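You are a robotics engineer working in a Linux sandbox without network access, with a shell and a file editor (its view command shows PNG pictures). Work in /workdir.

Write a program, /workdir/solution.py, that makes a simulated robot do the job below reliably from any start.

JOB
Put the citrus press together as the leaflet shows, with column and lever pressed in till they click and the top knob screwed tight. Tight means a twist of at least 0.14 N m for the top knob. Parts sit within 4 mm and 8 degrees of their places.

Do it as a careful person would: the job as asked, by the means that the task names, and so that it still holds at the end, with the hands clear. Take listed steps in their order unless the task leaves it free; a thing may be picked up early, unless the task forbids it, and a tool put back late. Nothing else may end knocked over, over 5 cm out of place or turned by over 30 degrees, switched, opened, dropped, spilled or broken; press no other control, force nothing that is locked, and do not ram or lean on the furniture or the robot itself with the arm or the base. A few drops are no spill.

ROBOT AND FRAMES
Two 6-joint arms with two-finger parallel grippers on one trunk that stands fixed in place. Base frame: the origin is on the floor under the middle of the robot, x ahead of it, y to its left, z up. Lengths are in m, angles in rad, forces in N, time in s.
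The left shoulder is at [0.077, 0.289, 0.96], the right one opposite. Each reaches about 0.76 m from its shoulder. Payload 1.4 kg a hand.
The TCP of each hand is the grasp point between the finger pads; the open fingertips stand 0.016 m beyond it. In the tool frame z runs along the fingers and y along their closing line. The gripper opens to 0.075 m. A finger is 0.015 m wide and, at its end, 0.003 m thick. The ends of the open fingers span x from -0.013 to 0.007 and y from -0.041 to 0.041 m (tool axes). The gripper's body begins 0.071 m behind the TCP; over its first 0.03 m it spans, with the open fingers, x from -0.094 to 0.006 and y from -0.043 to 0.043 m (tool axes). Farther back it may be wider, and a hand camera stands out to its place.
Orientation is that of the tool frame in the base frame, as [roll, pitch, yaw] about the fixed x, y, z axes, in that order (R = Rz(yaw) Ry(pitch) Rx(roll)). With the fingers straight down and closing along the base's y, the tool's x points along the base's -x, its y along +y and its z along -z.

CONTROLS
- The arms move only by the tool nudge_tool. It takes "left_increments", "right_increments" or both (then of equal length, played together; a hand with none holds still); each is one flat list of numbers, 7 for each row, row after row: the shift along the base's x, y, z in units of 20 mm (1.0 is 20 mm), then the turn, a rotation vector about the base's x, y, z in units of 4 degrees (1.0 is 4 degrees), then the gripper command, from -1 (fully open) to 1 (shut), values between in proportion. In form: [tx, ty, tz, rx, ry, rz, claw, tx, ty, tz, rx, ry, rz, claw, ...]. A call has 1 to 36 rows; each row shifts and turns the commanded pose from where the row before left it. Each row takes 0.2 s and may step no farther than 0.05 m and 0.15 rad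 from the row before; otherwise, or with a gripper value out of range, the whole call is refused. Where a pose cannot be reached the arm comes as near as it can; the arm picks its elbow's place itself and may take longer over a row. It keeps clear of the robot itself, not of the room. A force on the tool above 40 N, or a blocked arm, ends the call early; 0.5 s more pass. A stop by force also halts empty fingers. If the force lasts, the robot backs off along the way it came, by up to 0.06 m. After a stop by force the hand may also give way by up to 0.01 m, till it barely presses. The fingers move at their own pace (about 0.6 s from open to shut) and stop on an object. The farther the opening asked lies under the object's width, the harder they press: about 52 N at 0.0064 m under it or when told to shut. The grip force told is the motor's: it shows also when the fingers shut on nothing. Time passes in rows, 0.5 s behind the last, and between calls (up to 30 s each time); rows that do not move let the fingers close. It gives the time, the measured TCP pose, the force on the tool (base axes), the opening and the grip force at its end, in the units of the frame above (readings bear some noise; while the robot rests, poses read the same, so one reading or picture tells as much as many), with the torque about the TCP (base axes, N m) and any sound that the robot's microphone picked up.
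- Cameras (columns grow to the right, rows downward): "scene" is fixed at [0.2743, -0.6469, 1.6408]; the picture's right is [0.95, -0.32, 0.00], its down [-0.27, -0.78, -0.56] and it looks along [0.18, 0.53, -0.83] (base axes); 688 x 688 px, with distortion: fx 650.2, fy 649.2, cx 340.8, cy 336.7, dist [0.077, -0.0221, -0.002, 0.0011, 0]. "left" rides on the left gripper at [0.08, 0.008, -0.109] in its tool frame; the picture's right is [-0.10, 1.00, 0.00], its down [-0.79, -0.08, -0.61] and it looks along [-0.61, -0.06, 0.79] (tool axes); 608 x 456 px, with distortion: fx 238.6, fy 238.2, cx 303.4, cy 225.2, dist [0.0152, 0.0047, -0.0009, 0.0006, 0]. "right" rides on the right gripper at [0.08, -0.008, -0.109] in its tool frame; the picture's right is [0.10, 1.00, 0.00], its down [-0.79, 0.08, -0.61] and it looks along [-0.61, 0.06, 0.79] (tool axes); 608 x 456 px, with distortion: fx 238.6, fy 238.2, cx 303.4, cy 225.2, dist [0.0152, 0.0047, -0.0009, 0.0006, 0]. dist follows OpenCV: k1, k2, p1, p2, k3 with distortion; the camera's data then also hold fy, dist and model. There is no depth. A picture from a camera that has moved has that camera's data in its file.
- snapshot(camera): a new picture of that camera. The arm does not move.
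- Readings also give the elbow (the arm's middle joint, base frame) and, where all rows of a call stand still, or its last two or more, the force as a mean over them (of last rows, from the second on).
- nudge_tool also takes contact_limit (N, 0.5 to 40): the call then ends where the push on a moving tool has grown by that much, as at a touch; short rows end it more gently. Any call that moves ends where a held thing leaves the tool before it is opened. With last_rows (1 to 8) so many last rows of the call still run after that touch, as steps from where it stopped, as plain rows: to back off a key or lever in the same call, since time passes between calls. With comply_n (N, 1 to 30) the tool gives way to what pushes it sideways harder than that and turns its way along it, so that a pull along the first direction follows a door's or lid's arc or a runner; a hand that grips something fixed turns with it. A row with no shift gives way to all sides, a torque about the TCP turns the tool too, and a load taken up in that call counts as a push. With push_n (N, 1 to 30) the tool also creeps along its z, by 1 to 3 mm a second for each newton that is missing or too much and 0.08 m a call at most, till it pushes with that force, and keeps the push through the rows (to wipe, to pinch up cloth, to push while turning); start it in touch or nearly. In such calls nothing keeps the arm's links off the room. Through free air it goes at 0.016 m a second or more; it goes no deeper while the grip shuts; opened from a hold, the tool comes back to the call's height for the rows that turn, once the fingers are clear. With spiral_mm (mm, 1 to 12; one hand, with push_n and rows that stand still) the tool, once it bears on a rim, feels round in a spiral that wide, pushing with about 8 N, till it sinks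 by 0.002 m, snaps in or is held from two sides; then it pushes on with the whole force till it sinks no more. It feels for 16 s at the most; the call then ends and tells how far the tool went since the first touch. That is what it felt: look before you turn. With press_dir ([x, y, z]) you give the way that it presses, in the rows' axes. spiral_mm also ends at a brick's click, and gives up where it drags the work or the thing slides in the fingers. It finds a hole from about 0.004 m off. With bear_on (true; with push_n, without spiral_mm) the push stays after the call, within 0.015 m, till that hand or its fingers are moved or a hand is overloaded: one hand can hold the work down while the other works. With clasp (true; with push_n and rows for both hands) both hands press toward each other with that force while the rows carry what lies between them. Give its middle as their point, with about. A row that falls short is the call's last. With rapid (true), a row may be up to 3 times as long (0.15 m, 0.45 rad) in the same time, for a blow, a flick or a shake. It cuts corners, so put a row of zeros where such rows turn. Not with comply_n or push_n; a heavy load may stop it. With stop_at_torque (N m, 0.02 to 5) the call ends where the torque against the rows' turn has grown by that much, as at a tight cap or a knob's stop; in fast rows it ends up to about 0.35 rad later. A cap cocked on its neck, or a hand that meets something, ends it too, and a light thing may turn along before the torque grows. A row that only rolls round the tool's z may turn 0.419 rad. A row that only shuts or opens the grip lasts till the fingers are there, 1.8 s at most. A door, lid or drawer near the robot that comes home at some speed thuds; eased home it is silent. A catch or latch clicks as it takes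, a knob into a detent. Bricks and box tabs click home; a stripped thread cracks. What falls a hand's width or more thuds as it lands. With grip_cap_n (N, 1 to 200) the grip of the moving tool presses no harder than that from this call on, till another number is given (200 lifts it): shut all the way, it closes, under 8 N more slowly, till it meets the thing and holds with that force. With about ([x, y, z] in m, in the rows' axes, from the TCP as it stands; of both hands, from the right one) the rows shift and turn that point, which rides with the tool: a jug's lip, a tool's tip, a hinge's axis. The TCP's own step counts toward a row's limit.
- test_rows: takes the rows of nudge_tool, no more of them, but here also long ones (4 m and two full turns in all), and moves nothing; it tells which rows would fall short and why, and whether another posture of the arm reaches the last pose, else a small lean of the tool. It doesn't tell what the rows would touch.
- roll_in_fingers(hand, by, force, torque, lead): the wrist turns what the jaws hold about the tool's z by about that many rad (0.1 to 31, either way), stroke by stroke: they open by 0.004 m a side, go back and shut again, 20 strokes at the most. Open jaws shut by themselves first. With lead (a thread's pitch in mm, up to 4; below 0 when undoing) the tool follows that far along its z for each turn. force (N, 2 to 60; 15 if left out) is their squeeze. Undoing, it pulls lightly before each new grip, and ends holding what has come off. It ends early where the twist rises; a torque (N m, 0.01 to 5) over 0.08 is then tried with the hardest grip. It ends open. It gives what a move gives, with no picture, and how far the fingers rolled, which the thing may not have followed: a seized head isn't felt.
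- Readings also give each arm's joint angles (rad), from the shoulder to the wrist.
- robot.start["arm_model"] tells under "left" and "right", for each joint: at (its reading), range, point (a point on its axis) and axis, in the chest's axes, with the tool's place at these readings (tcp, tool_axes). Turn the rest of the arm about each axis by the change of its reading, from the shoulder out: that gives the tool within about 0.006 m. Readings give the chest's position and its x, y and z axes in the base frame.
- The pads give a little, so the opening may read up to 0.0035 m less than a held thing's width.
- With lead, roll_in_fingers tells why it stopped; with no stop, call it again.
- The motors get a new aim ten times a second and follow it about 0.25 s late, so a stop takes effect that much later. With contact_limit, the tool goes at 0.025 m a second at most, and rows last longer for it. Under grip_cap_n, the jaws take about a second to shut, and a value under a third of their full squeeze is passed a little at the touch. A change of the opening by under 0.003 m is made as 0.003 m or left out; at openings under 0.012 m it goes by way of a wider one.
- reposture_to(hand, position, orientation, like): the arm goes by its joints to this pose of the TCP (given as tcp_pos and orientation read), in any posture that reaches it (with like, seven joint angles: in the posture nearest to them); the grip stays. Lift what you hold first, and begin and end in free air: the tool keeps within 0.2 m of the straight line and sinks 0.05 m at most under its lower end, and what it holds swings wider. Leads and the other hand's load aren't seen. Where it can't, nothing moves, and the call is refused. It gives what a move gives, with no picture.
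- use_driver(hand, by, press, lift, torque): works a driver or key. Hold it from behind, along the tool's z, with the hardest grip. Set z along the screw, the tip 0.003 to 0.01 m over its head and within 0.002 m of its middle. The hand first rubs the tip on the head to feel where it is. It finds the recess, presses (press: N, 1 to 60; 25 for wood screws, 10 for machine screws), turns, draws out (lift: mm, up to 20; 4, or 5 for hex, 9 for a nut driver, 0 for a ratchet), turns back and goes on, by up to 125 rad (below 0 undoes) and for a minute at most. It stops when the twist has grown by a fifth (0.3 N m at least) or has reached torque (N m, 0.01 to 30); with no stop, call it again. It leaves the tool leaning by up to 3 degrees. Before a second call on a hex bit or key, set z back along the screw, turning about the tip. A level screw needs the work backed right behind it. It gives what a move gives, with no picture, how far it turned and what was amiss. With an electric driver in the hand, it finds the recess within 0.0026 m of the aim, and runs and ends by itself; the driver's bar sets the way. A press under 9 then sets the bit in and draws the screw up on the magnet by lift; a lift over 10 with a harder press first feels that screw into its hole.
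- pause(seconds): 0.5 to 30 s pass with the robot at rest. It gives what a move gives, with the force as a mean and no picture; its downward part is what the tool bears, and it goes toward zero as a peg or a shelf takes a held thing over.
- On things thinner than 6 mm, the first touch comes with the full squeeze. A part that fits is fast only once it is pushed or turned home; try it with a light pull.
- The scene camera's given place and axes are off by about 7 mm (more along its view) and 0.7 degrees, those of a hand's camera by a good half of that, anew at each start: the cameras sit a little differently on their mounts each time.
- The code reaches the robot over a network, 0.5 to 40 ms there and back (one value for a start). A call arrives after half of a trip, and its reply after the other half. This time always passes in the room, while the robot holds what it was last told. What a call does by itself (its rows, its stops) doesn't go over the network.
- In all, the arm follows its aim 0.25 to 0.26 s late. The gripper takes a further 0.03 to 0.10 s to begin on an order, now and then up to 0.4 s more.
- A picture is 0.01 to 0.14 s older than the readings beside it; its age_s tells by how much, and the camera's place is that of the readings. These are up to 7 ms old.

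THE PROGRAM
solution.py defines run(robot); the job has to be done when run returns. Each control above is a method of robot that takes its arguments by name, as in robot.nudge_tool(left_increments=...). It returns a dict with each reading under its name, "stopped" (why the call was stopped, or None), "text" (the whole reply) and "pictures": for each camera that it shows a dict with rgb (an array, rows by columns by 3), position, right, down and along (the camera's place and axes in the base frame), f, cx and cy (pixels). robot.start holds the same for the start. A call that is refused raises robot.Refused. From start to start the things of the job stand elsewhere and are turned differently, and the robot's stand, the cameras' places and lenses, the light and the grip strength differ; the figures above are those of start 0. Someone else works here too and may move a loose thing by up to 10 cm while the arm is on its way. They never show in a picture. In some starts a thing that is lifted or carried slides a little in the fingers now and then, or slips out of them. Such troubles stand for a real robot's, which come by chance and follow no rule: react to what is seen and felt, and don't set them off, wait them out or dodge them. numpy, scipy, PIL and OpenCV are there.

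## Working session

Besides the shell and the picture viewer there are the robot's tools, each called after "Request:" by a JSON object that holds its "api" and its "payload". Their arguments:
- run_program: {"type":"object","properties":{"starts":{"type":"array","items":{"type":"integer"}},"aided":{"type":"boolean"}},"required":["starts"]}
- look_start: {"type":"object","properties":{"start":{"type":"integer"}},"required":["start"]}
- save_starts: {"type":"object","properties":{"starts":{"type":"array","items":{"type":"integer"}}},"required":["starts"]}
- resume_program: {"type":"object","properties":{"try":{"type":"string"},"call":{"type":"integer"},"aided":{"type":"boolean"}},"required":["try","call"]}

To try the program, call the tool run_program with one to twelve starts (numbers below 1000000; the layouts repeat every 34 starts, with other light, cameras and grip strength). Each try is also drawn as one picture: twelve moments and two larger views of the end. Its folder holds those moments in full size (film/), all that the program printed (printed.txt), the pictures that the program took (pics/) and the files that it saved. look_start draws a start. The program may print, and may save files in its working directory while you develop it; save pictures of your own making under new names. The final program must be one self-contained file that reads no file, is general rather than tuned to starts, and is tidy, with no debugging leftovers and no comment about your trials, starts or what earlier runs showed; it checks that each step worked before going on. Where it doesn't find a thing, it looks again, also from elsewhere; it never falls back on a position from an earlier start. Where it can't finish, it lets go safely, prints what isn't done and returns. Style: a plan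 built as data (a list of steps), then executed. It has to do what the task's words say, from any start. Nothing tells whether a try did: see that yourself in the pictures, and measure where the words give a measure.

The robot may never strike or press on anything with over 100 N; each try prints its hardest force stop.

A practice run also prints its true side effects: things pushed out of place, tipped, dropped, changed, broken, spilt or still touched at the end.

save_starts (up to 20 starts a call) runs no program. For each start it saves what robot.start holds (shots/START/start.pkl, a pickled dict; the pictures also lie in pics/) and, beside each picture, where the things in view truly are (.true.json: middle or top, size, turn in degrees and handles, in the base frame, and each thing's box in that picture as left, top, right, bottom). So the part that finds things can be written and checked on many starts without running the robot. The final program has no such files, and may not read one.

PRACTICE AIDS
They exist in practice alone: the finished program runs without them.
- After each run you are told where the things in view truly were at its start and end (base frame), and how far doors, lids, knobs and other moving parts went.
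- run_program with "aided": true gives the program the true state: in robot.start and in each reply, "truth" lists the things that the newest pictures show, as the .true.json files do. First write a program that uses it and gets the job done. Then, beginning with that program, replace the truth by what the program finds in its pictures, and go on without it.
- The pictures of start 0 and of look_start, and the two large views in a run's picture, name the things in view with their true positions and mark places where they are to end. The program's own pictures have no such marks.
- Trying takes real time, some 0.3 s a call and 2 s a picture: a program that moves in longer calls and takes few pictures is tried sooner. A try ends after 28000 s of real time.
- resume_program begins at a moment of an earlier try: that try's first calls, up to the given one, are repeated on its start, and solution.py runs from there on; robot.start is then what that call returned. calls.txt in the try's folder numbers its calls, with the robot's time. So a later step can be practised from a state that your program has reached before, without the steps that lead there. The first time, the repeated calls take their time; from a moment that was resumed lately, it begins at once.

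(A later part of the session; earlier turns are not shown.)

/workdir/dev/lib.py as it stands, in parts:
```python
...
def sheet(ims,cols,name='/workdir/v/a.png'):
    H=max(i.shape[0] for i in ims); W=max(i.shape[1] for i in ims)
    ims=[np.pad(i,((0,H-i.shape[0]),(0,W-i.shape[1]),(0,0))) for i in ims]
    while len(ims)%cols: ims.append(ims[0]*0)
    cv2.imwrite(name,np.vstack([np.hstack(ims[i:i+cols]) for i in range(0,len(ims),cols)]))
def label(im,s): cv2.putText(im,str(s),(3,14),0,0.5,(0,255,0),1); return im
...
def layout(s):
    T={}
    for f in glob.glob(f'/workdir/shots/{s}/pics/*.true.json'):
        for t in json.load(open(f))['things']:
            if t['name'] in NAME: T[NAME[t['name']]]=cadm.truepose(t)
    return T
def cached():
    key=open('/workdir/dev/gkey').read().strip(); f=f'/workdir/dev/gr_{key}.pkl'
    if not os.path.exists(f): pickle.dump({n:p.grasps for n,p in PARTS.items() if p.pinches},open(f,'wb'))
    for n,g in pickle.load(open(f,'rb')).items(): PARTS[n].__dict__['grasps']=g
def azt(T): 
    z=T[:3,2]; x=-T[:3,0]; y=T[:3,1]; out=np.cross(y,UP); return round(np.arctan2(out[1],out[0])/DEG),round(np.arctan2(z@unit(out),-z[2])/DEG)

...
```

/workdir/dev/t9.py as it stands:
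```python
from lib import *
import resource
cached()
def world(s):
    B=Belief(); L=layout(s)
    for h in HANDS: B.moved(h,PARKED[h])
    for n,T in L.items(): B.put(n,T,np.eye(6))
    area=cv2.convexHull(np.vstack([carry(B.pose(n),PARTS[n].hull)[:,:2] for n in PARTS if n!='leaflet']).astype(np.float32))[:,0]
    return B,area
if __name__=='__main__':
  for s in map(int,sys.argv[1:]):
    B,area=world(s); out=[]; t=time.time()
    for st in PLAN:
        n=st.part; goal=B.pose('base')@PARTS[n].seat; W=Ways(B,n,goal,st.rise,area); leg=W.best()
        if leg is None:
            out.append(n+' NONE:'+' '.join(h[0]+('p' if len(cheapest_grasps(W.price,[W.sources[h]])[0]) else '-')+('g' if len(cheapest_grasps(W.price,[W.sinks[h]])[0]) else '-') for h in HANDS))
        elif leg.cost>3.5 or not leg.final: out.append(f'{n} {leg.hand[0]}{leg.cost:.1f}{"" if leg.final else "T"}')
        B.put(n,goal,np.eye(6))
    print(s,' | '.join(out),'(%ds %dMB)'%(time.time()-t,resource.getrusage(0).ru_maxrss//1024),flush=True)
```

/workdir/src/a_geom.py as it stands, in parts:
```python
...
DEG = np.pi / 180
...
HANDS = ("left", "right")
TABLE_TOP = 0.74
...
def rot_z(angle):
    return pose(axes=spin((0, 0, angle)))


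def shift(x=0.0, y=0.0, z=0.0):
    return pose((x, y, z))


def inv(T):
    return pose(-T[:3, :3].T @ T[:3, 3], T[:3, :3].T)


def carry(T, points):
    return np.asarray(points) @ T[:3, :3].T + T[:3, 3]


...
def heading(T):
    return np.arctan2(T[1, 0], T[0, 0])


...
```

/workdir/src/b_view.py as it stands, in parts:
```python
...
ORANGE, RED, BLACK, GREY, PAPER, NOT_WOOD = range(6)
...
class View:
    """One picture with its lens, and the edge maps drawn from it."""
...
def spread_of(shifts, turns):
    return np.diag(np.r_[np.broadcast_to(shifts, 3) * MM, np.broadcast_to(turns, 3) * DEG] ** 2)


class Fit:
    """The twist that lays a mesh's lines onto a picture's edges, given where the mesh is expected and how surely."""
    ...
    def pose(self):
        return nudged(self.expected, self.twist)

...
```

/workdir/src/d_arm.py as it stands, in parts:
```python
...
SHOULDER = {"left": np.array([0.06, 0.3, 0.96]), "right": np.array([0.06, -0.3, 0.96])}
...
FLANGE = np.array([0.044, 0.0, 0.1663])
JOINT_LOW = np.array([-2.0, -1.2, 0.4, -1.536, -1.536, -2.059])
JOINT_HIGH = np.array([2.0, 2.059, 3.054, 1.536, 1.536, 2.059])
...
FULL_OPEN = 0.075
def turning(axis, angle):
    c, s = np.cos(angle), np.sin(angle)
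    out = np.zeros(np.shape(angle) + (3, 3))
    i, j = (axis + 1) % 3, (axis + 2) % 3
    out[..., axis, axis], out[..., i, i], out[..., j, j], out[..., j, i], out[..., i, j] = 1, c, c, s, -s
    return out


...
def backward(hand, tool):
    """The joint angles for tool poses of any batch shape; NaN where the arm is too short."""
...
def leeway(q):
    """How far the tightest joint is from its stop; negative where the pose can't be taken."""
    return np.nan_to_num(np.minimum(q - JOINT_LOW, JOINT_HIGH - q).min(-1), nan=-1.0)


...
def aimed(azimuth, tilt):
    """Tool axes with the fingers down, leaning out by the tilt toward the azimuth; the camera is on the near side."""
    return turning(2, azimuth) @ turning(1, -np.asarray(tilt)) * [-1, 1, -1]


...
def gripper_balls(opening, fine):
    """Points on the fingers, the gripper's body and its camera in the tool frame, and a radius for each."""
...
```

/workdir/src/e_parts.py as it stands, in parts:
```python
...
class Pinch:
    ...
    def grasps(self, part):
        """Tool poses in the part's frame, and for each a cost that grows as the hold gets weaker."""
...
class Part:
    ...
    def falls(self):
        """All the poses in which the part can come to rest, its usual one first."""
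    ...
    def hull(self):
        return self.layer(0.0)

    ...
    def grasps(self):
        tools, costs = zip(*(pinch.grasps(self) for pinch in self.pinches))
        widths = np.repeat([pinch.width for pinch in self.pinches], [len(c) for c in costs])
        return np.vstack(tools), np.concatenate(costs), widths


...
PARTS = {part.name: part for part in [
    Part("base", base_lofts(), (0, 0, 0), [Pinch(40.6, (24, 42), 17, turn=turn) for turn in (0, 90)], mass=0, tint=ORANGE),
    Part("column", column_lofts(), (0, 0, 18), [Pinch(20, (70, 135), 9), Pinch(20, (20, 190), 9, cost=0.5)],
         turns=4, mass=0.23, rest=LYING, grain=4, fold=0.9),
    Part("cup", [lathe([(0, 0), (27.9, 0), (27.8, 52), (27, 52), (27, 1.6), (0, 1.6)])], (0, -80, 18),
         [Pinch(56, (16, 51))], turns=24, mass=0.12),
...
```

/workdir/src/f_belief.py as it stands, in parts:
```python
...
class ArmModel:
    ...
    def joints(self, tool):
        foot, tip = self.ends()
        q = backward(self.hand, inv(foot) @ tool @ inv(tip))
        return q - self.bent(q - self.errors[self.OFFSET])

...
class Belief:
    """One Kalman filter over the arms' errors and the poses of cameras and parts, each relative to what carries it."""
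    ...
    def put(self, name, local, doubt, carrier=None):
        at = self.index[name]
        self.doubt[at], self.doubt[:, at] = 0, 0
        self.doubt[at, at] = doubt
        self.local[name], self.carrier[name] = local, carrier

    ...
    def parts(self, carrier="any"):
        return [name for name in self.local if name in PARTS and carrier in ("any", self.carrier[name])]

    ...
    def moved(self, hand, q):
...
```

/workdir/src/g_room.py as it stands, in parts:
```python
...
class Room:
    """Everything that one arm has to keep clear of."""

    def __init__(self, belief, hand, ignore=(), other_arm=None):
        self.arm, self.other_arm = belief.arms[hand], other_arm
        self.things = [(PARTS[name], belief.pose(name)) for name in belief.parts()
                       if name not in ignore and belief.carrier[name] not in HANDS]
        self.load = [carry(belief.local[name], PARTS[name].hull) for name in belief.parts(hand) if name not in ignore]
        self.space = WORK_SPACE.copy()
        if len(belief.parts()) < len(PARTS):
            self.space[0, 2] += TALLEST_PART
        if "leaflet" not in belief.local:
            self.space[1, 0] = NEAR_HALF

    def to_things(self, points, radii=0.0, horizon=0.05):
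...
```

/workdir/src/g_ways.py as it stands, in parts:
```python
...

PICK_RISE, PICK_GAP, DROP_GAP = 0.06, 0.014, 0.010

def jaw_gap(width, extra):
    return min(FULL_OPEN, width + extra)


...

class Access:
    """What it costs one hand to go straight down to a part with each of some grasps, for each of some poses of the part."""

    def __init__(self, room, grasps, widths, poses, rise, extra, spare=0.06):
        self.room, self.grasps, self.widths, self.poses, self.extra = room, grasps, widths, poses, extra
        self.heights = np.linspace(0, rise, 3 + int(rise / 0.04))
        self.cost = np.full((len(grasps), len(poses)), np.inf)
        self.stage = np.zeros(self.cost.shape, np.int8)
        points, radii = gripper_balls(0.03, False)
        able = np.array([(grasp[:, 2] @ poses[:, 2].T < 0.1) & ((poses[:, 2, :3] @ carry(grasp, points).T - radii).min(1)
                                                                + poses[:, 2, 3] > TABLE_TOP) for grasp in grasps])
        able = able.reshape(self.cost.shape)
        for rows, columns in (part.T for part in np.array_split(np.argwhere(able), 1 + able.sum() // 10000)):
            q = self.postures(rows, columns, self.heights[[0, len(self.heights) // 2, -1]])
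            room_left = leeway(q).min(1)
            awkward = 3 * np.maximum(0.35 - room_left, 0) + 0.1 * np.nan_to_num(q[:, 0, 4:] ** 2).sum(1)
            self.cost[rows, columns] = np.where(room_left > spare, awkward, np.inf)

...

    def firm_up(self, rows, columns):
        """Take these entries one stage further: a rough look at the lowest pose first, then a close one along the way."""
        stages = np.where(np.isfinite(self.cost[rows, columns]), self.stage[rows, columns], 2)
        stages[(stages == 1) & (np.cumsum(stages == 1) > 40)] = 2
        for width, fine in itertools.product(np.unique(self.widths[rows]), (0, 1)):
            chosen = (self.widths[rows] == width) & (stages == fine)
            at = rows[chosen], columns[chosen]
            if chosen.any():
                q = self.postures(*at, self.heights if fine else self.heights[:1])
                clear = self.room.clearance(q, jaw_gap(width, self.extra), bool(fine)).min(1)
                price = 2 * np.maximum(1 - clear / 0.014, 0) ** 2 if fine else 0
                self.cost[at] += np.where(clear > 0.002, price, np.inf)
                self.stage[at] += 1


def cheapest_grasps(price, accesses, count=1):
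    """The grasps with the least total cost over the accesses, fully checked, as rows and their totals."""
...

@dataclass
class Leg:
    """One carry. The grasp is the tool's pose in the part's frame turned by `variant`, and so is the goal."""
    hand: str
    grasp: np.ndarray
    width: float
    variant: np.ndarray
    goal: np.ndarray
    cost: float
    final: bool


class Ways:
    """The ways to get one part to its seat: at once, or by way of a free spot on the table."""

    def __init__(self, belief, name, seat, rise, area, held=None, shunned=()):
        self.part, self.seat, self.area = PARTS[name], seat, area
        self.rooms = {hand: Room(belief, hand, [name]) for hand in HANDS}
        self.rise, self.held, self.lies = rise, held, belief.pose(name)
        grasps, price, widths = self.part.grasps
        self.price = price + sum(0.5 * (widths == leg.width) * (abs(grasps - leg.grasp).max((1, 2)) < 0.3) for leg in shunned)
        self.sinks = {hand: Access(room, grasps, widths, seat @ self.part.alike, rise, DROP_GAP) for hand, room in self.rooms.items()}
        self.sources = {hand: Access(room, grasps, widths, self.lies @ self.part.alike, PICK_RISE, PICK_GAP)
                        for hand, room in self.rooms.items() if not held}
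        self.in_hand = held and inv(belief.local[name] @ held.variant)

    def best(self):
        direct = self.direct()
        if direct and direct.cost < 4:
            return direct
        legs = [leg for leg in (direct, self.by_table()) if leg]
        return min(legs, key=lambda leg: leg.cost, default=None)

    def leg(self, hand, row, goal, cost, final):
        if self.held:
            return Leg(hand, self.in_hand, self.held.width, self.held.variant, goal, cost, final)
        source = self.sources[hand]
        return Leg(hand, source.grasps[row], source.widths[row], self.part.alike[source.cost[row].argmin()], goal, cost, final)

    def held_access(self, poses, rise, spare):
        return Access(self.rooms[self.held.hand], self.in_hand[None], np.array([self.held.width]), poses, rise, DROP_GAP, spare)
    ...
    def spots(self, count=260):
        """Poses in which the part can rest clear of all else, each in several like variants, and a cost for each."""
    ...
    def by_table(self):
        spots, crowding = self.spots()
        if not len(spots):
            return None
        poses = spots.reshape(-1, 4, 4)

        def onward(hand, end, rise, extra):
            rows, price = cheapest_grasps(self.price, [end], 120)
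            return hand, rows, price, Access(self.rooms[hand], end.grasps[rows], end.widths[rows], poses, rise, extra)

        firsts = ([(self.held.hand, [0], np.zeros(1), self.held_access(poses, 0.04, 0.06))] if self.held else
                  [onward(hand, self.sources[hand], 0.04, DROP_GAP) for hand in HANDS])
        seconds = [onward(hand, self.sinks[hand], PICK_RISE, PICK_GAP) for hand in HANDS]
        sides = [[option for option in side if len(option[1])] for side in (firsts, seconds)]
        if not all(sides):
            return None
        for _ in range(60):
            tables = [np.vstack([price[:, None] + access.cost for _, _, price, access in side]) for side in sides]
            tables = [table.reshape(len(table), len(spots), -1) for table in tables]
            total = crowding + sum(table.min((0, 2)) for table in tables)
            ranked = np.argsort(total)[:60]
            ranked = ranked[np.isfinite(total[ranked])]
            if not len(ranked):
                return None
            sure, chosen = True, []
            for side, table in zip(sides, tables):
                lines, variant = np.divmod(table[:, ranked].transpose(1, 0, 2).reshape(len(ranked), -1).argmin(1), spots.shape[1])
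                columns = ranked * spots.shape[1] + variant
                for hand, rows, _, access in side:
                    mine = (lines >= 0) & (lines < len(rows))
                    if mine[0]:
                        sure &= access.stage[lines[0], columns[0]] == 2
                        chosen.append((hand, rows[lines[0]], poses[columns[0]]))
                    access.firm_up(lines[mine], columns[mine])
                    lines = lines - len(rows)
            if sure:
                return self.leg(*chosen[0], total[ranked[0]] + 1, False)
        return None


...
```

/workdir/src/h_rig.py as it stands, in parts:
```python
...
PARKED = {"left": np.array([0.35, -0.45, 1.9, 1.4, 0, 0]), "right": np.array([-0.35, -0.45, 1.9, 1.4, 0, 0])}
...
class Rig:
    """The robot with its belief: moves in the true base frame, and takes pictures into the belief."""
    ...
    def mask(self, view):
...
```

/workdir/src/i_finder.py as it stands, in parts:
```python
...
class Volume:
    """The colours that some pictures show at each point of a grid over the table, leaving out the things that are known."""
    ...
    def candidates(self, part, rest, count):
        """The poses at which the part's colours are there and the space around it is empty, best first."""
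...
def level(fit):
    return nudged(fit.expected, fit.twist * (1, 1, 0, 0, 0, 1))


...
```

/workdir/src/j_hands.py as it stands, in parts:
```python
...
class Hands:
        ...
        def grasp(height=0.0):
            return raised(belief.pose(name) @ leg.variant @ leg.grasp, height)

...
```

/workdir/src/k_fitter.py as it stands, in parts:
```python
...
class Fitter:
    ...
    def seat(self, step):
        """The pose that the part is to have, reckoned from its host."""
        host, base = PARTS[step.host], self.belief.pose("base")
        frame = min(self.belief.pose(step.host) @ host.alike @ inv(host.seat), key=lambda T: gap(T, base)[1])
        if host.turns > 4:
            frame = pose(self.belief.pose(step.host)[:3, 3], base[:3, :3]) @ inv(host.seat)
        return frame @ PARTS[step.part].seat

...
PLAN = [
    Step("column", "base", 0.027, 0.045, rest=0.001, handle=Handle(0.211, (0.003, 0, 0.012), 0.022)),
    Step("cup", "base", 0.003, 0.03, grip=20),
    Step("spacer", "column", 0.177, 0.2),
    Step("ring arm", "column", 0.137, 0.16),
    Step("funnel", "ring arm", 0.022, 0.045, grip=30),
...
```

View /workdir/v/a.png

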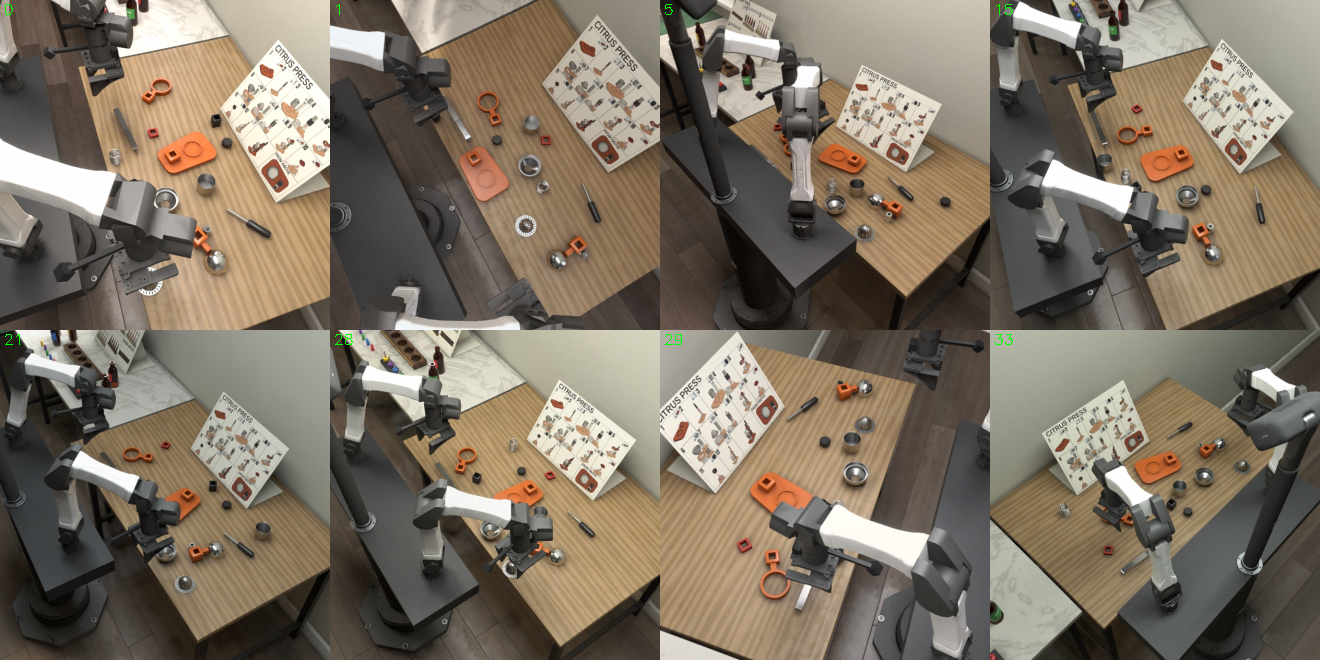

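```bash
cd /workdir/dev; cat > leaf.py <<'E'
from lib import *
out={}
for s in range(34):
    st=pickle.load(open(f'/workdir/shots/{s}/start.pkl','rb'))
    class R: start=st
    rig=Rig(R); v=View('scene',st['pictures']['scene']); rig.mask(v)
    p=PARTS['leaflet']; best=(0,None)
    for T in Volume([v],[],0.008,0.03).candidates(p,p.rest,4):
        f=Fit(v,p.mesh,T,spread_of((25,25,5),(1,1,6)))
        if f.support>best[0]: best=(f.support,level(f))
    out[s]=best[1]; print(s,round(best[0],2),best[1] is not None and (best[1][:2,3].round(2),round(heading(best[1])/DEG)),end='; ',flush=True)
pickle.dump(out,open('leaf.pkl','wb'))
E
python leaf.py
python - <<'E'
s=open('/workdir/dev/lib.py').read()
s=s.replace("    return T\ndef cached","    T.setdefault('leaflet',pickle.load(open('/workdir/dev/leaf.pkl','rb'))[s])\n    return T\ndef cached")
open('/workdir/dev/lib.py','w').write(s)
E
```

```text
0 0.71 (array([ 0.86, -0.12]), -89); 1 0.9 (array([ 0.89, -0.07]), -88); 2 0.8 (array([ 0.81, -0.05]), -93); 3 0.75 (array([ 0.79, -0.08]), -89); 4 0.57 (array([0.85, 0.13]), -124); 5 0.9 (array([ 0.7 , -0.07]), -90); 6 0.86 (array([ 0.79, -0.12]), -92); 7 0.82 (array([ 0.76, -0.05]), -82); 8 0.81 (array([ 0.83, -0.05]), -87); 9 0.88 (array([ 0.83, -0.05]), -84); 10 0.45 (array([ 0.78, -0.05]), -89); 11 0.87 (array([ 0.77, -0.2 ]), -88); 12 0.43 (array([ 0.84, -0.07]), -93); 13 0.25 (array([ 0.79, -0.11]), -114); 14 0.9 (array([ 0.81, -0.  ]), -88); 15 0.9 (array([0.82, 0.  ]), -85); 16 0.79 (array([0.76, 0.05]), -89); 17 0.46 (array([ 0.83, -0.1 ]), -98); 18 0.76 (array([ 0.79, -0.16]), -81); 19 0.41 (array([0.85, 0.33]), -116); 20 0.89 (array([ 0.75, -0.26]), -94); 21 0.92 (array([ 0.85, -0.2 ]), -90); 22 0.75 (array([ 0.72, -0.2 ]), -88); 23 0.52 (array([0.77, 0.02]), -130);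 24 0.89 (array([ 0.73, -0.15]), -93); 25 0.78 (array([ 0.76, -0.14]), -86); 26 0.93 (array([ 0.75, -0.18]), -89); 27 0.88 (array([ 0.81, -0.06]), -92); 28 0.84 (array([ 0.86, -0.1 ]), -88); 29 0.85 (array([ 0.89, -0.22]), -99); 30 0.3 (array([0.75, 0.07]), -136); 31 0.92 (array([ 0.79, -0.23]), -95); 32 0.39 (array([0.71, 0.02]), -86); 33 0.47 (array([ 0.78, -0.12]), -91); 
```

```bash
cd /workdir/dev; python - <<'E'
from lib import *
d=pickle.load(open('leaf.pkl','rb'))
for s in (4,10,12,13,17,19,23,30,32,33): d[s]=shift(0.84,-0.1,0.74)@rot_z(-np.pi/2)
pickle.dump(d,open('leaf.pkl','wb'))
E
sed -i 's/JOINT_LOW = np.array(\[-2.0, -1.2, 0.4,/JOINT_LOW = np.array([-2.0, -1.2, 0.46,/' ../src/d_arm.py
export OMP_NUM_THREADS=1 OPENBLAS_NUM_THREADS=1
(timeout 570 python t9.py $(seq 0 16) > t9a.txt 2>&1 &) ; timeout 570 python t9.py $(seq 17 33) > t9b.txt 2>&1; sleep 3; cat t9a.txt t9b.txt
```

```text
0 knob NONE:l-g r-g | lever NONE:l-g rpg (24s 230MB)
1 ring arm l3.5T | lever NONE:l-g r-g (22s 230MB)
2  (14s 230MB)
3  (16s 230MB)
4 ring arm l3.5T (15s 230MB)
5 ring arm l3.0T (17s 230MB)
6  (14s 230MB)
7 lever r4.4 (24s 230MB)
8  (15s 230MB)
9  (15s 230MB)
10 spring l1.6T | lever NONE:l-g rpg (23s 230MB)
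11 head r1.9T (18s 230MB)
12 ring arm r4.3 (20s 230MB)
13  (13s 230MB)
14 ring arm l3.2T | head r1.9T | lever NONE:l-g rpg (31s 230MB)
15 head r1.9T | buffer l3.8T | lever NONE:l-g r-g (24s 230MB)
17 spacer r2.4T (19s 230MB)
18  (19s 230MB)
19 ring arm l3.0T (19s 230MB)
20 ring arm l3.2T | head r2.0T (20s 230MB)
21 spacer NONE:l-- r-g | head r2.0T | buffer NONE:lpg r-g | lever NONE:l-- rpg (21s 230MB)
22  (19s 230MB)
23 ring arm l3.0T (19s 230MB)
24 head r2.0T (18s 230MB)
25 ring arm l3.0T (20s 230MB)
26  (12s 230MB)
27  (13s 230MB)
28 ring arm l2.9T | head r2.0T | buffer NONE:l-g r-g | lever NONE:l-g rpg (23s 230MB)
29 spacer NONE:lpg rpg | head r4.1T | buffer NONE:lpg r-g | knob NONE:l-g rpg | lever NONE:l-g r-g (17s 230MB)
30 head r2.0T (16s 230MB)
31 ring arm l3.2T (18s 230MB)
32 ring arm l3.5T (20s 230MB)
33  (10s 230MB)
```

```bash
cd /workdir/dev; python - <<'E'
import re
p='/workdir/src/g_ways.py'; s=open(p).read()
s=s.replace('''        points, radii = gripper_balls(0.03, False)
        able = np.array([(grasp[:, 2] @ poses[:, 2].T < 0.1) & ((poses[:, 2, :3] @ carry(grasp, points).T - radii).min(1)
                                                                + poses[:, 2, 3] > TABLE_TOP) for grasp in grasps])
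        able = able.reshape(self.cost.shape)
''','''        able = above_table(grasps, poses)
''')
s=s.replace('''class Access:
''','''def above_table(grasps, poses):
    """For each grasp and each pose of a part: whether the fingers point no higher than level and the hand clears the table."""
    points, radii = gripper_balls(0.03, False)
    able = [(grasp[:, 2] @ poses[:, 2].T < 0.1) & ((poses[:, 2, :3] @ carry(grasp, points).T - radii).min(1) + poses[:, 2, 3]
                                                   > TABLE_TOP + 0.002) for grasp in grasps]
    return np.reshape(able, (len(grasps), len(poses)))


class Access:
''')
s=s.replace('''        poses = spots.reshape(-1, 4, 4)

''','''        poses = spots.reshape(-1, 4, 4)
        usable = np.where(above_table(self.part.grasps[0], spots[0]).any(1), self.price, np.inf)

''').replace("rows, price = cheapest_grasps(self.price, [end], 120)","rows, price = cheapest_grasps(usable, [end], 120)")
open(p,'w').write(s)
E
export OMP_NUM_THREADS=1 OPENBLAS_NUM_THREADS=1
(timeout 570 python t9.py 0 1 7 10 12 > t9a.txt 2>&1 &) ; timeout 570 python t9.py 14 15 21 28 29 > t9b.txt 2>&1; sleep 8; cat t9a.txt t9b.txt
python - <<'E'
from lib import *
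for s in range(34):
    L=layout(s); b=L['base']
    far=[(n,tuple(int(x) for x in carry(T,PARTS[n].mesh.centre)[:2]*1e3)) for n,T in L.items() if n not in('leaflet','base') and min(np.linalg.norm(carry(T,PARTS[n].mesh.centre)[:2]-SHOULDER[h][:2]) for h in HANDS)>0.56]
    print(s,'base',(b[:2,3]*1e3).round().astype(int),round(heading(b)/DEG),far)
E
```

```text
0 knob NONE:l-g r-g | lever NONE:l-g rpg (22s 230MB)
1 ring arm l3.5T | lever NONE:l-g r-g (20s 230MB)
7 lever NONE:l-g r-g (22s 230MB)
10 spring l1.6T | lever NONE:l-g r-g (14s 230MB)
12 ring arm r4.3 (19s 230MB)
14 ring arm l3.2T | head r1.9T | lever NONE:l-g rpg (27s 230MB)
15 head r1.9T | buffer l3.8T | lever NONE:l-g r-g (21s 230MB)
21 spacer NONE:l-- r-g | head r2.0T | buffer NONE:lpg r-g | lever NONE:l-- rpg (21s 230MB)
28 ring arm l2.9T | head r2.0T | buffer NONE:l-g r-g | lever NONE:l-g r-g (19s 230MB)
29 spacer NONE:lpg rpg | head r4.1T | buffer NONE:lpg r-g | knob NONE:l-g rpg | lever NONE:l-g r-g (15s 230MB)
0 base [509 -91] 101 [('spacer', (714, 16)), ('knob', (714, -85)), ('lever', (648, -373))]
1 base [410 -14] 2 [('cup', (652, -2)), ('buffer', (677, -75)), ('lever', (687, -344))]
2 base [ 560 -113] -87 [('spring', (632, 25)), ('knob', (660, -213)), ('lever', (599, -461))]
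3 base [486 -29] -79 [('spring', (619, 85))]
4 base [ 431 -196] 88 [('cup', (724, -530))]
5 base [ 481 -108] -166 []
6 base [411 -99] 76 [('knob', (649, -412))]
7 base [ 326 -193] 89 [('spacer', (548, -23)), ('lever', (647, -401))]
8 base [520 -66] -84 [('lever', (653, -321))]
9 base [518 -39] -85 [('cup', (636, -177)), ('spring', (645, 35)), ('buffer', (707, 267))]
10 base [ 570 -170] 10 [('cup', (622, -54)), ('spring', (636, 170)), ('lever', (622, -437))]
11 base [ 488 -170] -86 [('spacer', (607, -104))]
12 base [ 395 -118] 19 [('spring', (590, -12))]
13 base [ 499 -201] 79 []
14 base [535 -20] -90 [('spring', (642, -46)), ('buffer', (616, 61)), ('lever', (644, -324))]
15 base [585 -70] -90 [('lever', (753, -355))]
16 base [429 -81] 73 [('lever', (620, -293))]
17 base [ 342 -154] 27 []
18 base [304 -63] 94 [('spring', (672, 156)), ('buffer', (596, -59))]
19 base [ 401 -138] -91 []
20 base [ 480 -227] -90 []
21 base [ 581 -241] -76 [('cup', (733, -537)), ('spacer', (706, -242)), ('buffer', (668, 89)), ('knob', (701, -352)), ('lever', (627, -533))]
22 base [485 -70] -90 []
23 base [ 485 -188] -95 []
24 base [ 487 -141] -70 [('buffer', (579, -2)), ('knob', (634, -508))]
25 base [459 -17] -78 []
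26 base [ 443 -157] -96 [('strainer', (630, -455)), ('knob', (605, -143))]
27 base [544 -46] -95 [('spring', (616, -180)), ('knob', (673, -273))]
28 base [ 585 -170] -90 [('spring', (671, 67)), ('buffer', (708, -149)), ('knob', (620, -66)), ('lever', (654, -403))]
29 base [678 -57] -109 [('buffer', (661, 149)), ('lever', (692, -404))]
30 base [ 468 -249] -166 []
31 base [ 583 -172] -99 [('lever', (621, -448))]
32 base [ 414 -174] -79 [('buffer', (561, 42))]
33 base [ 507 -207] 159 [('spring', (643, 268))]
```

```bash
cd /workdir/dev; sed -i 's/> TABLE_TOP + 0.002) for grasp/> TABLE_TOP) for grasp/' ../src/g_ways.py; cat > t14.py <<'E'
from t9 import *
def top(B,ax):
    im=np.full((560,420,3),235,np.uint8)
    P=lambda p:np.round(np.c_[(p[:,0]-0.12)*520,(0.42-p[:,1])*520]).astype(np.int32)
    for n in B.parts():
        T=B.pose(n); m=PARTS[n].mesh; pts=P(carry(T,m.points))
        col={'leaflet':(200,200,200),'lever':(0,0,0),'buffer':(0,0,200),'knob':(90,0,90),'spacer':(0,90,0)}.get(n,(30,120,230) if PARTS[n].tint==ORANGE else (130,130,130))
        for f in m.faces: cv2.fillConvexPoly(im,pts[f],col)
    cv2.circle(im,tuple(P(B.pose('base')[None,:3,3])[0]),8,(255,0,0),-1)
    for h in HANDS: cv2.circle(im,tuple(P(SHOULDER[h][None])[0]),int(0.62*520),(200,150,150),1)
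    return label(im,ax)
ims=[]
for s in map(int,sys.argv[1:]):
    B,area=world(s); ims.append(top(B,s)); T=B.pose('lever'); print(s,'lever pin',T[:3,3]*1e3,'end',carry(T,(0,0,.142))*1e3)
sheet(ims,4)
for tilt in (0,20,30,40,45,50,60,70):
    r=np.arange(0.5,0.85,0.002); T=np.array([pose((x,-0.3,0.755),aimed(0,tilt*DEG)) for x in r]); q=backward('right',T)
    print(tilt,[round(r[(q[:,2]>m)].max(),3) for m in (0.26,0.4,0.52,0.7)])
E
python t14.py 0 1 7 14 15 21 28 29
```

```text
0 lever pin [ 606.27 -315.56  751.  ] end [ 689.73 -430.44  751.  ]
1 lever pin [ 701.76 -274.55  751.  ] end [ 672.24 -413.45  751.  ]
7 lever pin [ 647. -330.  751.] end [ 647. -472.  751.]
14 lever pin [ 611.77 -260.74  751.  ] end [ 676.23 -387.26  751.  ]
15 lever pin [ 778.44 -288.72  751.  ] end [ 727.56 -421.28  751.  ]
21 lever pin [ 611.03 -463.82  751.  ] end [ 642.97 -602.18  751.  ]
28 lever pin [ 650.28 -332.1   751.  ] end [ 657.72 -473.9   751.  ]
29 lever pin [ 723.12 -340.19  751.  ] end [ 660.88 -467.81  751.  ]
0 [np.float64(0.55), np.float64(0.548), np.float64(0.544), np.float64(0.536)]
20 [np.float64(0.634), np.float64(0.634), np.float64(0.63), np.float64(0.622)]
30 [np.float64(0.676), np.float64(0.676), np.float64(0.672), np.float64(0.664)]
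40 [np.float64(0.716), np.float64(0.714), np.float64(0.71), np.float64(0.702)]
45 [np.float64(0.734), np.float64(0.732), np.float64(0.728), np.float64(0.72)]
50 [np.float64(0.75), np.float64(0.75), np.float64(0.746), np.float64(0.738)]
60 [np.float64(0.78), np.float64(0.778), np.float64(0.774), np.float64(0.766)]
70 [np.float64(0.8), np.float64(0.798), np.float64(0.794), np.float64(0.786)]
```

View /workdir/v/a.png

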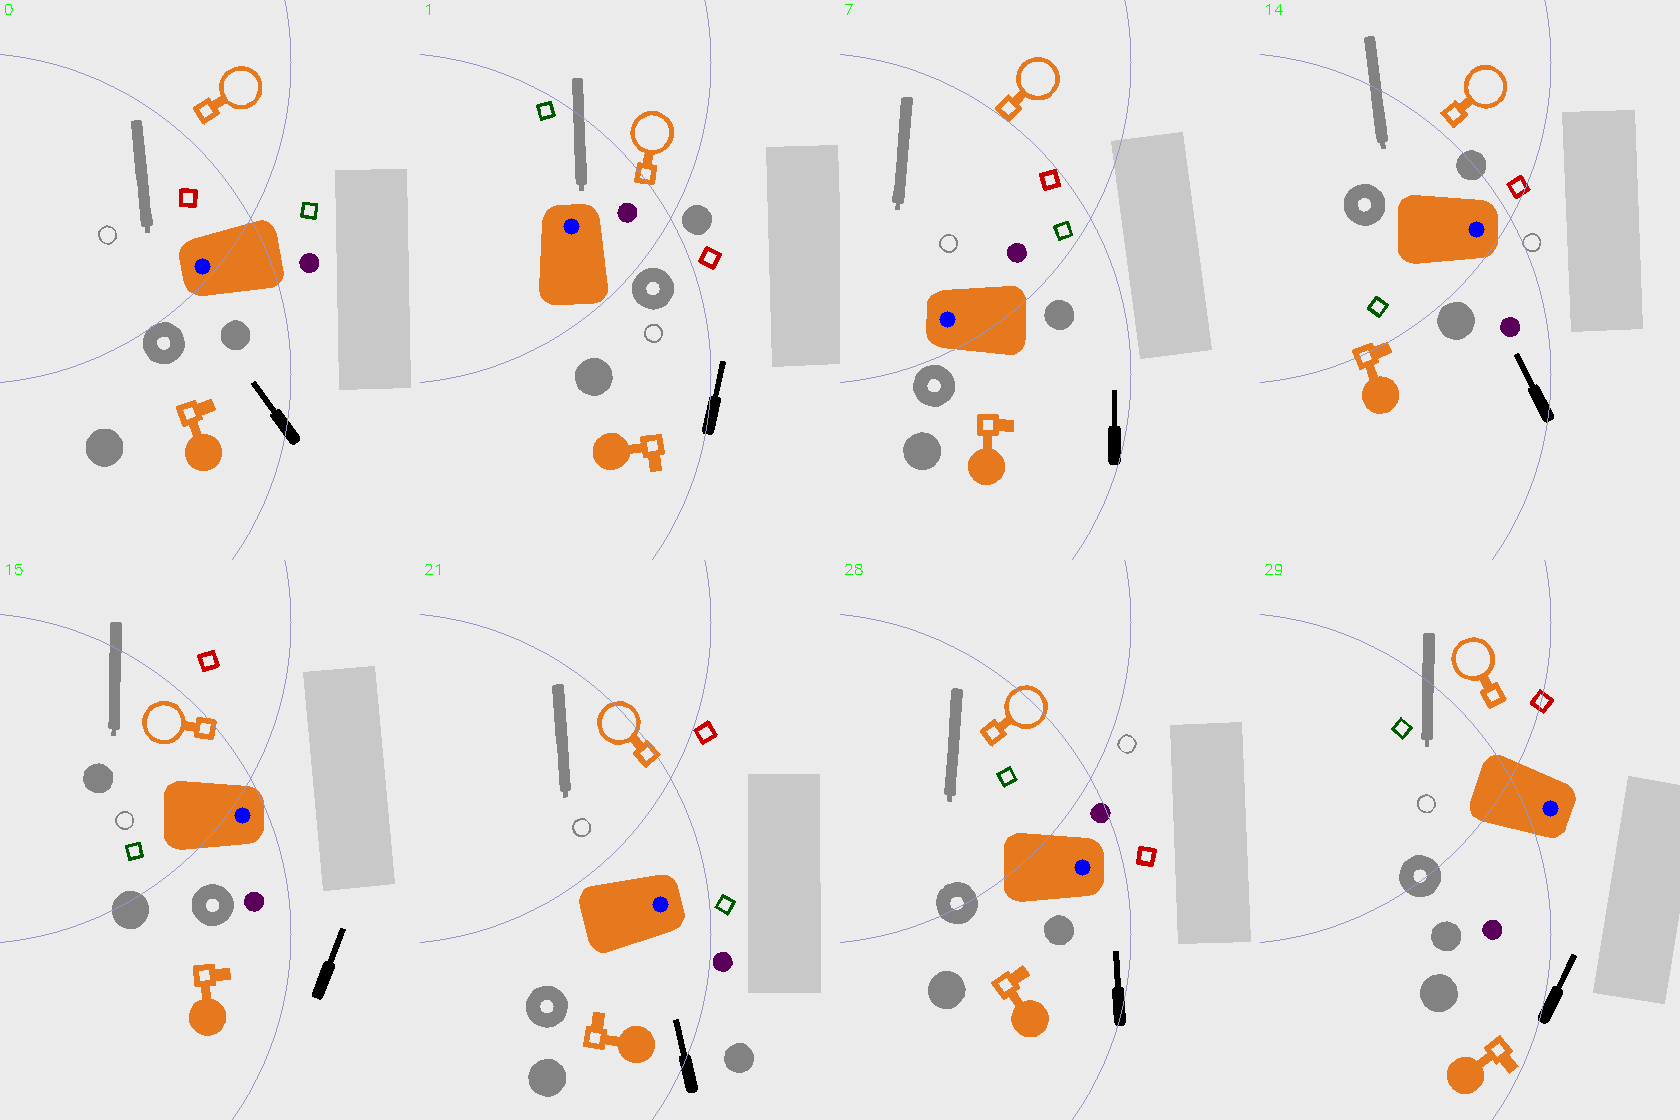

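```bash
cd /workdir/dev; cat > t15.py <<'E'
from t9 import *
def upto(s,name):
    B,area=world(s)
    for st in PLAN:
        goal=B.pose('base')@PARTS[st.part].seat
        if st.part==name: return B,area,Ways(B,name,goal,st.rise,area)
        B.put(st.part,goal,np.eye(6))
if __name__=='__main__':
  for a in sys.argv[1:]:
    s,n=a.split(':'); B,area,W=upto(int(s),n); print('==',a,len(W.price))
    spots,cr=W.spots(); usable=np.where(above_table(W.part.grasps[0],spots[0]).any(1),W.price,np.inf); print('spots',spots.shape,'usable',np.isfinite(usable).sum())
    for h in HANDS:
        for k,A in (('src',W.sources[h]),('sink',W.sinks[h])):
            for nm,pr in (('all',W.price),('usable',usable)):
                r,c=cheapest_grasps(pr,[A],120)
                print(h,k,nm,len(r),[(round(float(x),1),azt(A.poses[A.cost[i].argmin()]@A.grasps[i]),(A.grasps[i][:3,3]*1e3).round().tolist()) for i,x in list(zip(r,c))[:2]])
E
python t15.py 0:lever 29:spacer 21:buffer
```

```text
== 0:lever 3013
spots (260, 4, 4, 4) usable 543
left src all 0 []
left src usable 0 []
left sink all 120 [(0.2, (-59, 50), [-0.0, 8.0, 88.0]), (0.2, (-59, 50), [0.0, -8.0, 88.0])]
left sink usable 120 [(0.3, (-69, 55), [0.0, -6.0, 85.0]), (0.3, (-69, 55), [-0.0, 6.0, 85.0])]
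right src all 35 [(1.9, (-54, 50), [0.0, -8.0, 74.0]), (1.9, (-54, 50), [-0.0, 8.0, 74.0])]
right src usable 35 [(1.9, (-54, 50), [0.0, -8.0, 74.0]), (1.9, (-54, 50), [-0.0, 8.0, 74.0])]
right sink all 120 [(0.3, (71, 45), [0.0, -6.0, 90.0]), (0.3, (31, 45), [0.0, -6.0, 108.0])]
right sink usable 120 [(0.3, (31, 55), [-0.0, 8.0, 108.0]), (0.3, (31, 55), [0.0, -8.0, 108.0])]
== 29:spacer 2351
spots (260, 4, 4, 4) usable 390
left src all 120 [(0.3, (-41, -5), [0.0, -18.0, 30.0]), (0.3, (-41, 0), [0.0, -18.0, 30.0])]
left src usable 120 [(0.3, (-41, -5), [0.0, -18.0, 30.0]), (0.3, (-41, 0), [0.0, -18.0, 30.0])]
left sink all 5 [(1.1, (-19, 75), [-0.0, 14.0, 44.0]), (1.2, (-19, 70), [-0.0, 24.0, 38.0])]
left sink usable 0 []
right src all 120 [(0.3, (49, 55), [-0.0, 0.0, 36.0]), (0.3, (49, 50), [-0.0, 0.0, 36.0])]
right src usable 120 [(0.3, (49, 55), [-0.0, 0.0, 36.0]), (0.3, (49, 50), [-0.0, 0.0, 36.0])]
right sink all 5 [(1.3, (-19, 75), [-0.0, 14.0, 44.0]), (1.6, (-19, 70), [-0.0, 24.0, 38.0])]
right sink usable 0 []
== 21:buffer 2242
spots (260, 4, 4, 4) usable 133
left src all 6 [(1.7, (-57, 50), [0.0, -7.0, 20.0]), (1.7, (-57, 50), [-0.0, 6.0, 20.0])]
left src usable 6 [(1.7, (-57, 50), [0.0, -7.0, 20.0]), (1.7, (-57, 50), [-0.0, 6.0, 20.0])]
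left sink all 9 [(1.4, (-76, 95), [-0.0, 22.0, 16.0]), (1.4, (-76, 95), [0.0, -20.0, 16.0])]
left sink usable 0 []
right src all 0 []
right src usable 0 []
right sink all 111 [(0.6, (14, 80), [-0.0, 12.0, 18.0]), (0.7, (14, 75), [-0.0, 6.0, 18.0])]
right sink usable 27 [(1.1, (14, 55), [0.0, -7.0, 20.0]), (1.2, (14, 55), [-0.0, 8.0, 22.0])]
```

```bash
cd /workdir; python - <<'E'
p='/workdir/src/g_ways.py'; s=open(p).read()
a=s.index('def above_table'); b=s.index('    def firm_up')
s=s[:a]+'''def askew(tools, angles):
    """Tool poses turned about the upright through the middle of their pads."""
    turn, out = turning(2, angles), tools.copy()
    pads = 0.008 * tools[..., :3, 2]
    out[..., :3, :3] = turn @ tools[..., :3, :3]
    out[..., :3, 3] += pads - (turn @ pads[..., None])[..., 0]
    return out


def above_table(grasps, widths, poses, extra):
    """For each grasp and each pose of a part: whether the fingers point no higher than level and the hand clears the table."""
    levels, back = np.unique(np.round(poses[:, 2], 5), axis=0, return_inverse=True)
    able = np.zeros((len(grasps), len(levels)), bool)
    for row, (grasp, width) in enumerate(zip(grasps, widths)):
        points, radii = gripper_balls(round(jaw_gap(width, extra), 3), True)
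        lowest = (levels[:, :3] @ carry(grasp, points).T - radii).min(1) + levels[:, 3]
        able[row] = (levels @ grasp[:, 2] < 0.1) & (lowest > TABLE_TOP + LEAST_GAP)
    return able[:, back.ravel()]


class Access:
    """What it costs one hand to go straight down to a part with each of some grasps, for each of some poses of the part.
    With skews, the hand comes turned by each of them as well, and the part is to swing into line as the fingers close."""

    def __init__(self, room, grasps, widths, poses, rise, extra, spare=0.06, skews=(0.0,)):
        self.room, self.grasps, self.widths, self.extra = room, grasps, widths, extra
        self.poses, self.skews = np.tile(poses, (len(skews), 1, 1)), np.repeat(skews, len(poses))
        self.heights = np.linspace(0, rise, 3 + int(rise / 0.04))
        self.cost = np.full((len(grasps), len(self.poses)), np.inf)
        self.stage = np.zeros(self.cost.shape, np.int8)
        able = above_table(grasps, widths, self.poses, extra)
        for rows, columns in (part.T for part in np.array_split(np.argwhere(able), 1 + able.sum() // 10000)):
            q = self.postures(rows, columns, self.heights[[0, len(self.heights) // 2, -1]])
            room_left = leeway(q).min(1)
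            awkward = 3 * np.maximum(0.35 - room_left, 0) + 0.1 * np.nan_to_num(q[:, 0, 4:] ** 2).sum(1)
            self.cost[rows, columns] = np.where(room_left > spare, awkward + 2 * abs(self.skews[columns]), np.inf)

    def postures(self, rows, columns, heights):
        tools = askew(self.poses[columns] @ self.grasps[rows], self.skews[columns])
        return self.room.arm.joints(tools[:, None] + heights[:, None, None] * np.outer(np.eye(4)[2], np.eye(4)[3]))

'''+s[b:]
s=s.replace("np.where(clear > 0.002, price, np.inf)","np.where(clear > LEAST_GAP, price, np.inf)")
s=s.replace("PICK_RISE, PICK_GAP, DROP_GAP = 0.06, 0.014, 0.010","PICK_RISE, PICK_GAP, DROP_GAP, LEAST_GAP = 0.05, 0.014, 0.010, 0.002\nSKEWS = np.array([-48, -36, -24, -12, 12, 24, 36, 48]) * DEG")
a=s.index('@dataclass\nclass Leg'); b=s.index('        sides = [[option')
s=s[:a]+'''@dataclass
class Leg:
    """One carry. The grasp is the tool's pose in the part's frame turned by `variant`, and so is the goal."""
    hand: str
    grasp: np.ndarray
    width: float
    variant: np.ndarray
    goal: np.ndarray
    cost: float
    final: bool
    skew: float = 0.0


class Ways:
    """The ways to get one part to its seat: at once, or by way of a free spot on the table. What is `coming` will stand in
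    the way by the time the part goes onto its seat."""

    def __init__(self, belief, name, seat, rise, area, held=None, shunned=(), coming=()):
        self.belief, self.part, self.seat, self.area, self.coming = belief, PARTS[name], seat, area, coming
        self.rise, self.held, self.lies = rise, held, belief.pose(name)
        self.grasps, price, self.widths = self.part.grasps
        self.price = price + sum(0.5 * (self.widths == leg.width) * (abs(self.grasps - leg.grasp).max((1, 2)) < 0.3)
                                 for leg in shunned)
        self.in_hand = held and inv(belief.local[name] @ held.variant)

    def room(self, hand, later=False):
        return Room(self.belief, hand, [self.part.name], coming=self.coming if later else ())

    def picks(self, later=False):
        return [Access(self.room(hand, later), self.grasps, self.widths, self.lies @ self.part.alike, PICK_RISE, PICK_GAP)
                for hand in HANDS]

    def skewed_picks(self):
        if self.part.turns > 4 and abs(self.lies[2, 2]) > 0.9:
            return []
        return [Access(Room(self.belief, hand), self.grasps, self.widths, self.lies @ self.part.alike, PICK_RISE, FULL_OPEN,
                       0.02, SKEWS) for hand in HANDS]

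    @cached_property
    def sources(self):
        return [] if self.held else self.picks()

    @cached_property
    def sinks(self):
        return [Access(self.room(hand, True), self.grasps, self.widths, self.seat @ self.part.alike, self.rise, DROP_GAP)
                for hand in HANDS]

    def least_cost(self, accesses):
        return min((cost for access in accesses for cost in cheapest_grasps(self.price, [access])[1]), default=np.inf)

    def gets_cut_off(self):
        """Whether the part will be out of reach, or nearly, once that which is coming stands there."""
        later = self.least_cost(self.picks(True))
        return later > 2.5 and min(self.least_cost(self.sources) + 0.7, 9) < later

    def best(self, direct=True):
        """The cheapest first leg; the more roundabout ways are thought of only while there is no good one."""
        options = [lambda: direct and self.direct(), lambda: self.by_table(self.sources, self.part.rest)]
        if not self.held:
            options.append(lambda: self.by_table(self.skewed_picks(), self.part.rest))
        if self.part.turns <= 4:
            options += [lambda rest=rest: self.by_table(self.sources, rest) for rest in self.part.falls[1:]]
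        legs = []
        for rank, option in enumerate(options):
            if min((leg.cost for leg in legs), default=np.inf) > 3 + rank:
                legs += filter(None, [option()])
        return min(legs, key=lambda leg: leg.cost, default=None)

    def leg(self, source, row, goal, cost, final):
        if self.held:
            return Leg(self.held.hand, self.in_hand, self.held.width, self.held.variant, goal, cost, final)
        column = source.cost[row].argmin()
        return Leg(source.room.arm.hand, self.grasps[row], self.widths[row], self.part.alike[column % self.part.turns], goal, cost,
                   final, source.skews[column])

    def held_access(self, poses, rise, spare):
        return Access(self.room(self.held.hand), self.in_hand[None], np.array([self.held.width]), poses, rise, DROP_GAP, spare)

    def direct(self):
        if self.held:
            sink = self.held_access(self.seat @ self.part.alike, self.rise, 0.02)
            options = [(None, sink, cheapest_grasps(np.zeros(1), [sink]))]
        else:
            options = [(*ends, cheapest_grasps(self.price, ends)) for ends in zip(self.sources, self.sinks)]
        legs = [self.leg(source, row, sink.poses[sink.cost[row].argmin()], cost, True)
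                for source, sink, found in options for row, cost in zip(*found)]
        return min(legs, key=lambda leg: leg.cost, default=None)

    def spots(self, rest, count=260):
        """Poses in which the part can rest clear of all else, each in several like variants, and a cost for each."""
        chance, room = np.random.default_rng(2), self.room("left", True)
        low, high = self.area.min(0), self.area.max(0)
        outline = carry(rest, self.part.hull[::3])
        middle = shift(*-carry(rest, self.part.balance)[:2])
        spots, costs = [], []
        for _ in range(12 * count):
            spot = shift(*chance.uniform(low, high), TABLE_TOP) @ rot_z(chance.uniform(-np.pi, np.pi)) @ middle
            points = carry(spot, outline)
            if all(cv2.pointPolygonTest(self.area, tuple(p), False) > 0 for p in points[::5, :2]):
                free = room.to_things(points)
                if free > 0.02:
                    spots.append(spot @ rest)
                    costs.append(25 * (0.05 - free))
            if len(spots) == count:
                break
        variants = self.part.alike[::max(1, self.part.turns // 12)]
        return np.reshape(spots, (-1, 1, 4, 4)) @ variants, np.array(costs)

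    def by_table(self, sources, rest):
        spots, crowding = self.spots(rest)
        if not len(spots):
            return None
        poses = spots.reshape(-1, 4, 4)

        def onward(end, later, rise, extra):
            usable = above_table(self.grasps, self.widths, spots[0], extra).any(1)
            rows, price = cheapest_grasps(np.where(usable, self.price, np.inf), [end], 120)
            return end, rows, price, Access(self.room(end.room.arm.hand, later), self.grasps[rows], self.widths[rows], poses, rise, extra)

        firsts = ([(None, [0], np.zeros(1), self.held_access(poses, 0.04, 0.06))] if self.held else
                  [onward(source, False, 0.04, DROP_GAP) for source in sources])
        seconds = [onward(sink, True, PICK_RISE, PICK_GAP) for sink in self.sinks]
'''+s[b:]
s=s.replace("for hand, rows, _, access in side:","for end, rows, _, access in side:").replace("chosen.append((hand, rows[lines[0]]","chosen.append((end, rows[lines[0]]")
open(p,'w').write(s)
p='/workdir/src/g_room.py'; s=open(p).read()
s=s.replace("other_arm=None):\n        self.arm","other_arm=None, coming=()):\n        self.arm")
s=s.replace("if name not in ignore and belief.carrier[name] not in HANDS]","if name not in ignore and belief.carrier[name] not in HANDS] + list(coming)")
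open(p,'w').write(s)
E
cd dev; cat > t9.py <<'E'
from lib import *
import resource
cached()
def world(s):
    B=Belief(); L=layout(s)
    for h in HANDS: B.moved(h,PARKED[h])
    for n,T in L.items(): B.put(n,T,np.eye(6))
    area=cv2.convexHull(np.vstack([carry(B.pose(n),PARTS[n].hull)[:,:2] for n in PARTS if n!='leaflet']).astype(np.float32))[:,0]
    return B,area
def tell(n,leg): return f'{n} {leg.hand[0]}{leg.cost:.1f}{"" if leg.final else "T"}'+(f' sk{leg.skew/DEG:.0f}' if leg.skew else '')+(' side' if not leg.final and abs(leg.goal[2,2]-PARTS[n].rest[2,2])>.5 else '')
if __name__=='__main__':
  for s in map(int,sys.argv[1:]):
    B,area=world(s); out=[]; t=time.time(); seat=lambda n:B.pose('base')@PARTS[n].seat
    for k,st in enumerate(PLAN[1:],1):
        n=st.part; W=Ways(B,n,seat(n),st.rise,area,coming=[(PARTS[x.part],seat(x.part)) for x in PLAN[:k]])
        if W.gets_cut_off():
            leg=W.best(False); out.append('STAGE '+(tell(n,leg) if leg else n+' none'))
            if leg: B.put(n,leg.goal,np.eye(6))
    for st in PLAN:
        n=st.part; W=Ways(B,n,seat(n),st.rise,area); leg=W.best()
        if leg is None:
            out.append(n+' NONE:'+' '.join(h[0]+('p' if len(cheapest_grasps(W.price,[W.sources[i]])[0]) else '-')+('g' if len(cheapest_grasps(W.price,[W.sinks[i]])[0]) else '-') for i,h in enumerate(HANDS)))
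        elif leg.cost>3.5 or not leg.final: out.append(tell(n,leg))
        B.put(n,seat(n),np.eye(6))
    print(s,' | '.join(out),'(%ds %dMB)'%(time.time()-t,resource.getrusage(0).ru_maxrss//1024),flush=True)
E
export OMP_NUM_THREADS=1 OPENBLAS_NUM_THREADS=1
(timeout 570 python t9.py 0 1 7 10 12 > t9a.txt 2>&1 &) ; timeout 570 python t9.py 14 15 21 28 29 > t9b.txt 2>&1; sleep 8; cat t9a.txt t9b.txt
```

```text
0 STAGE knob none | knob NONE:l-g r-g | lever NONE:l-g rpg (46s 230MB)
1 STAGE buffer none | STAGE lever none | ring arm l3.5T | lever NONE:l-g r-g (44s 230MB)
7 lever r4.3 (33s 230MB)
10 spring l1.6T | lever NONE:l-g rpg (34s 230MB)
12 ring arm r4.2 (27s 230MB)
14 ring arm l3.2T | head r1.9T | lever NONE:l-g rpg (41s 230MB)
15 STAGE lever none | head r1.9T | buffer l3.8T | lever NONE:l-g r-g (37s 230MB)
21 STAGE spacer r2.4T | head r2.0T | buffer l4.4T side | lever NONE:l-- rpg (37s 230MB)
28 STAGE buffer r5.7T | ring arm l2.9T | head r2.0T | lever NONE:l-g rpg (43s 230MB)
29 STAGE lever none | spacer l2.9T side | head r4.1T | buffer l3.8T side | knob NONE:l-g rpg | lever NONE:l-g r-g (43s 230MB)
```

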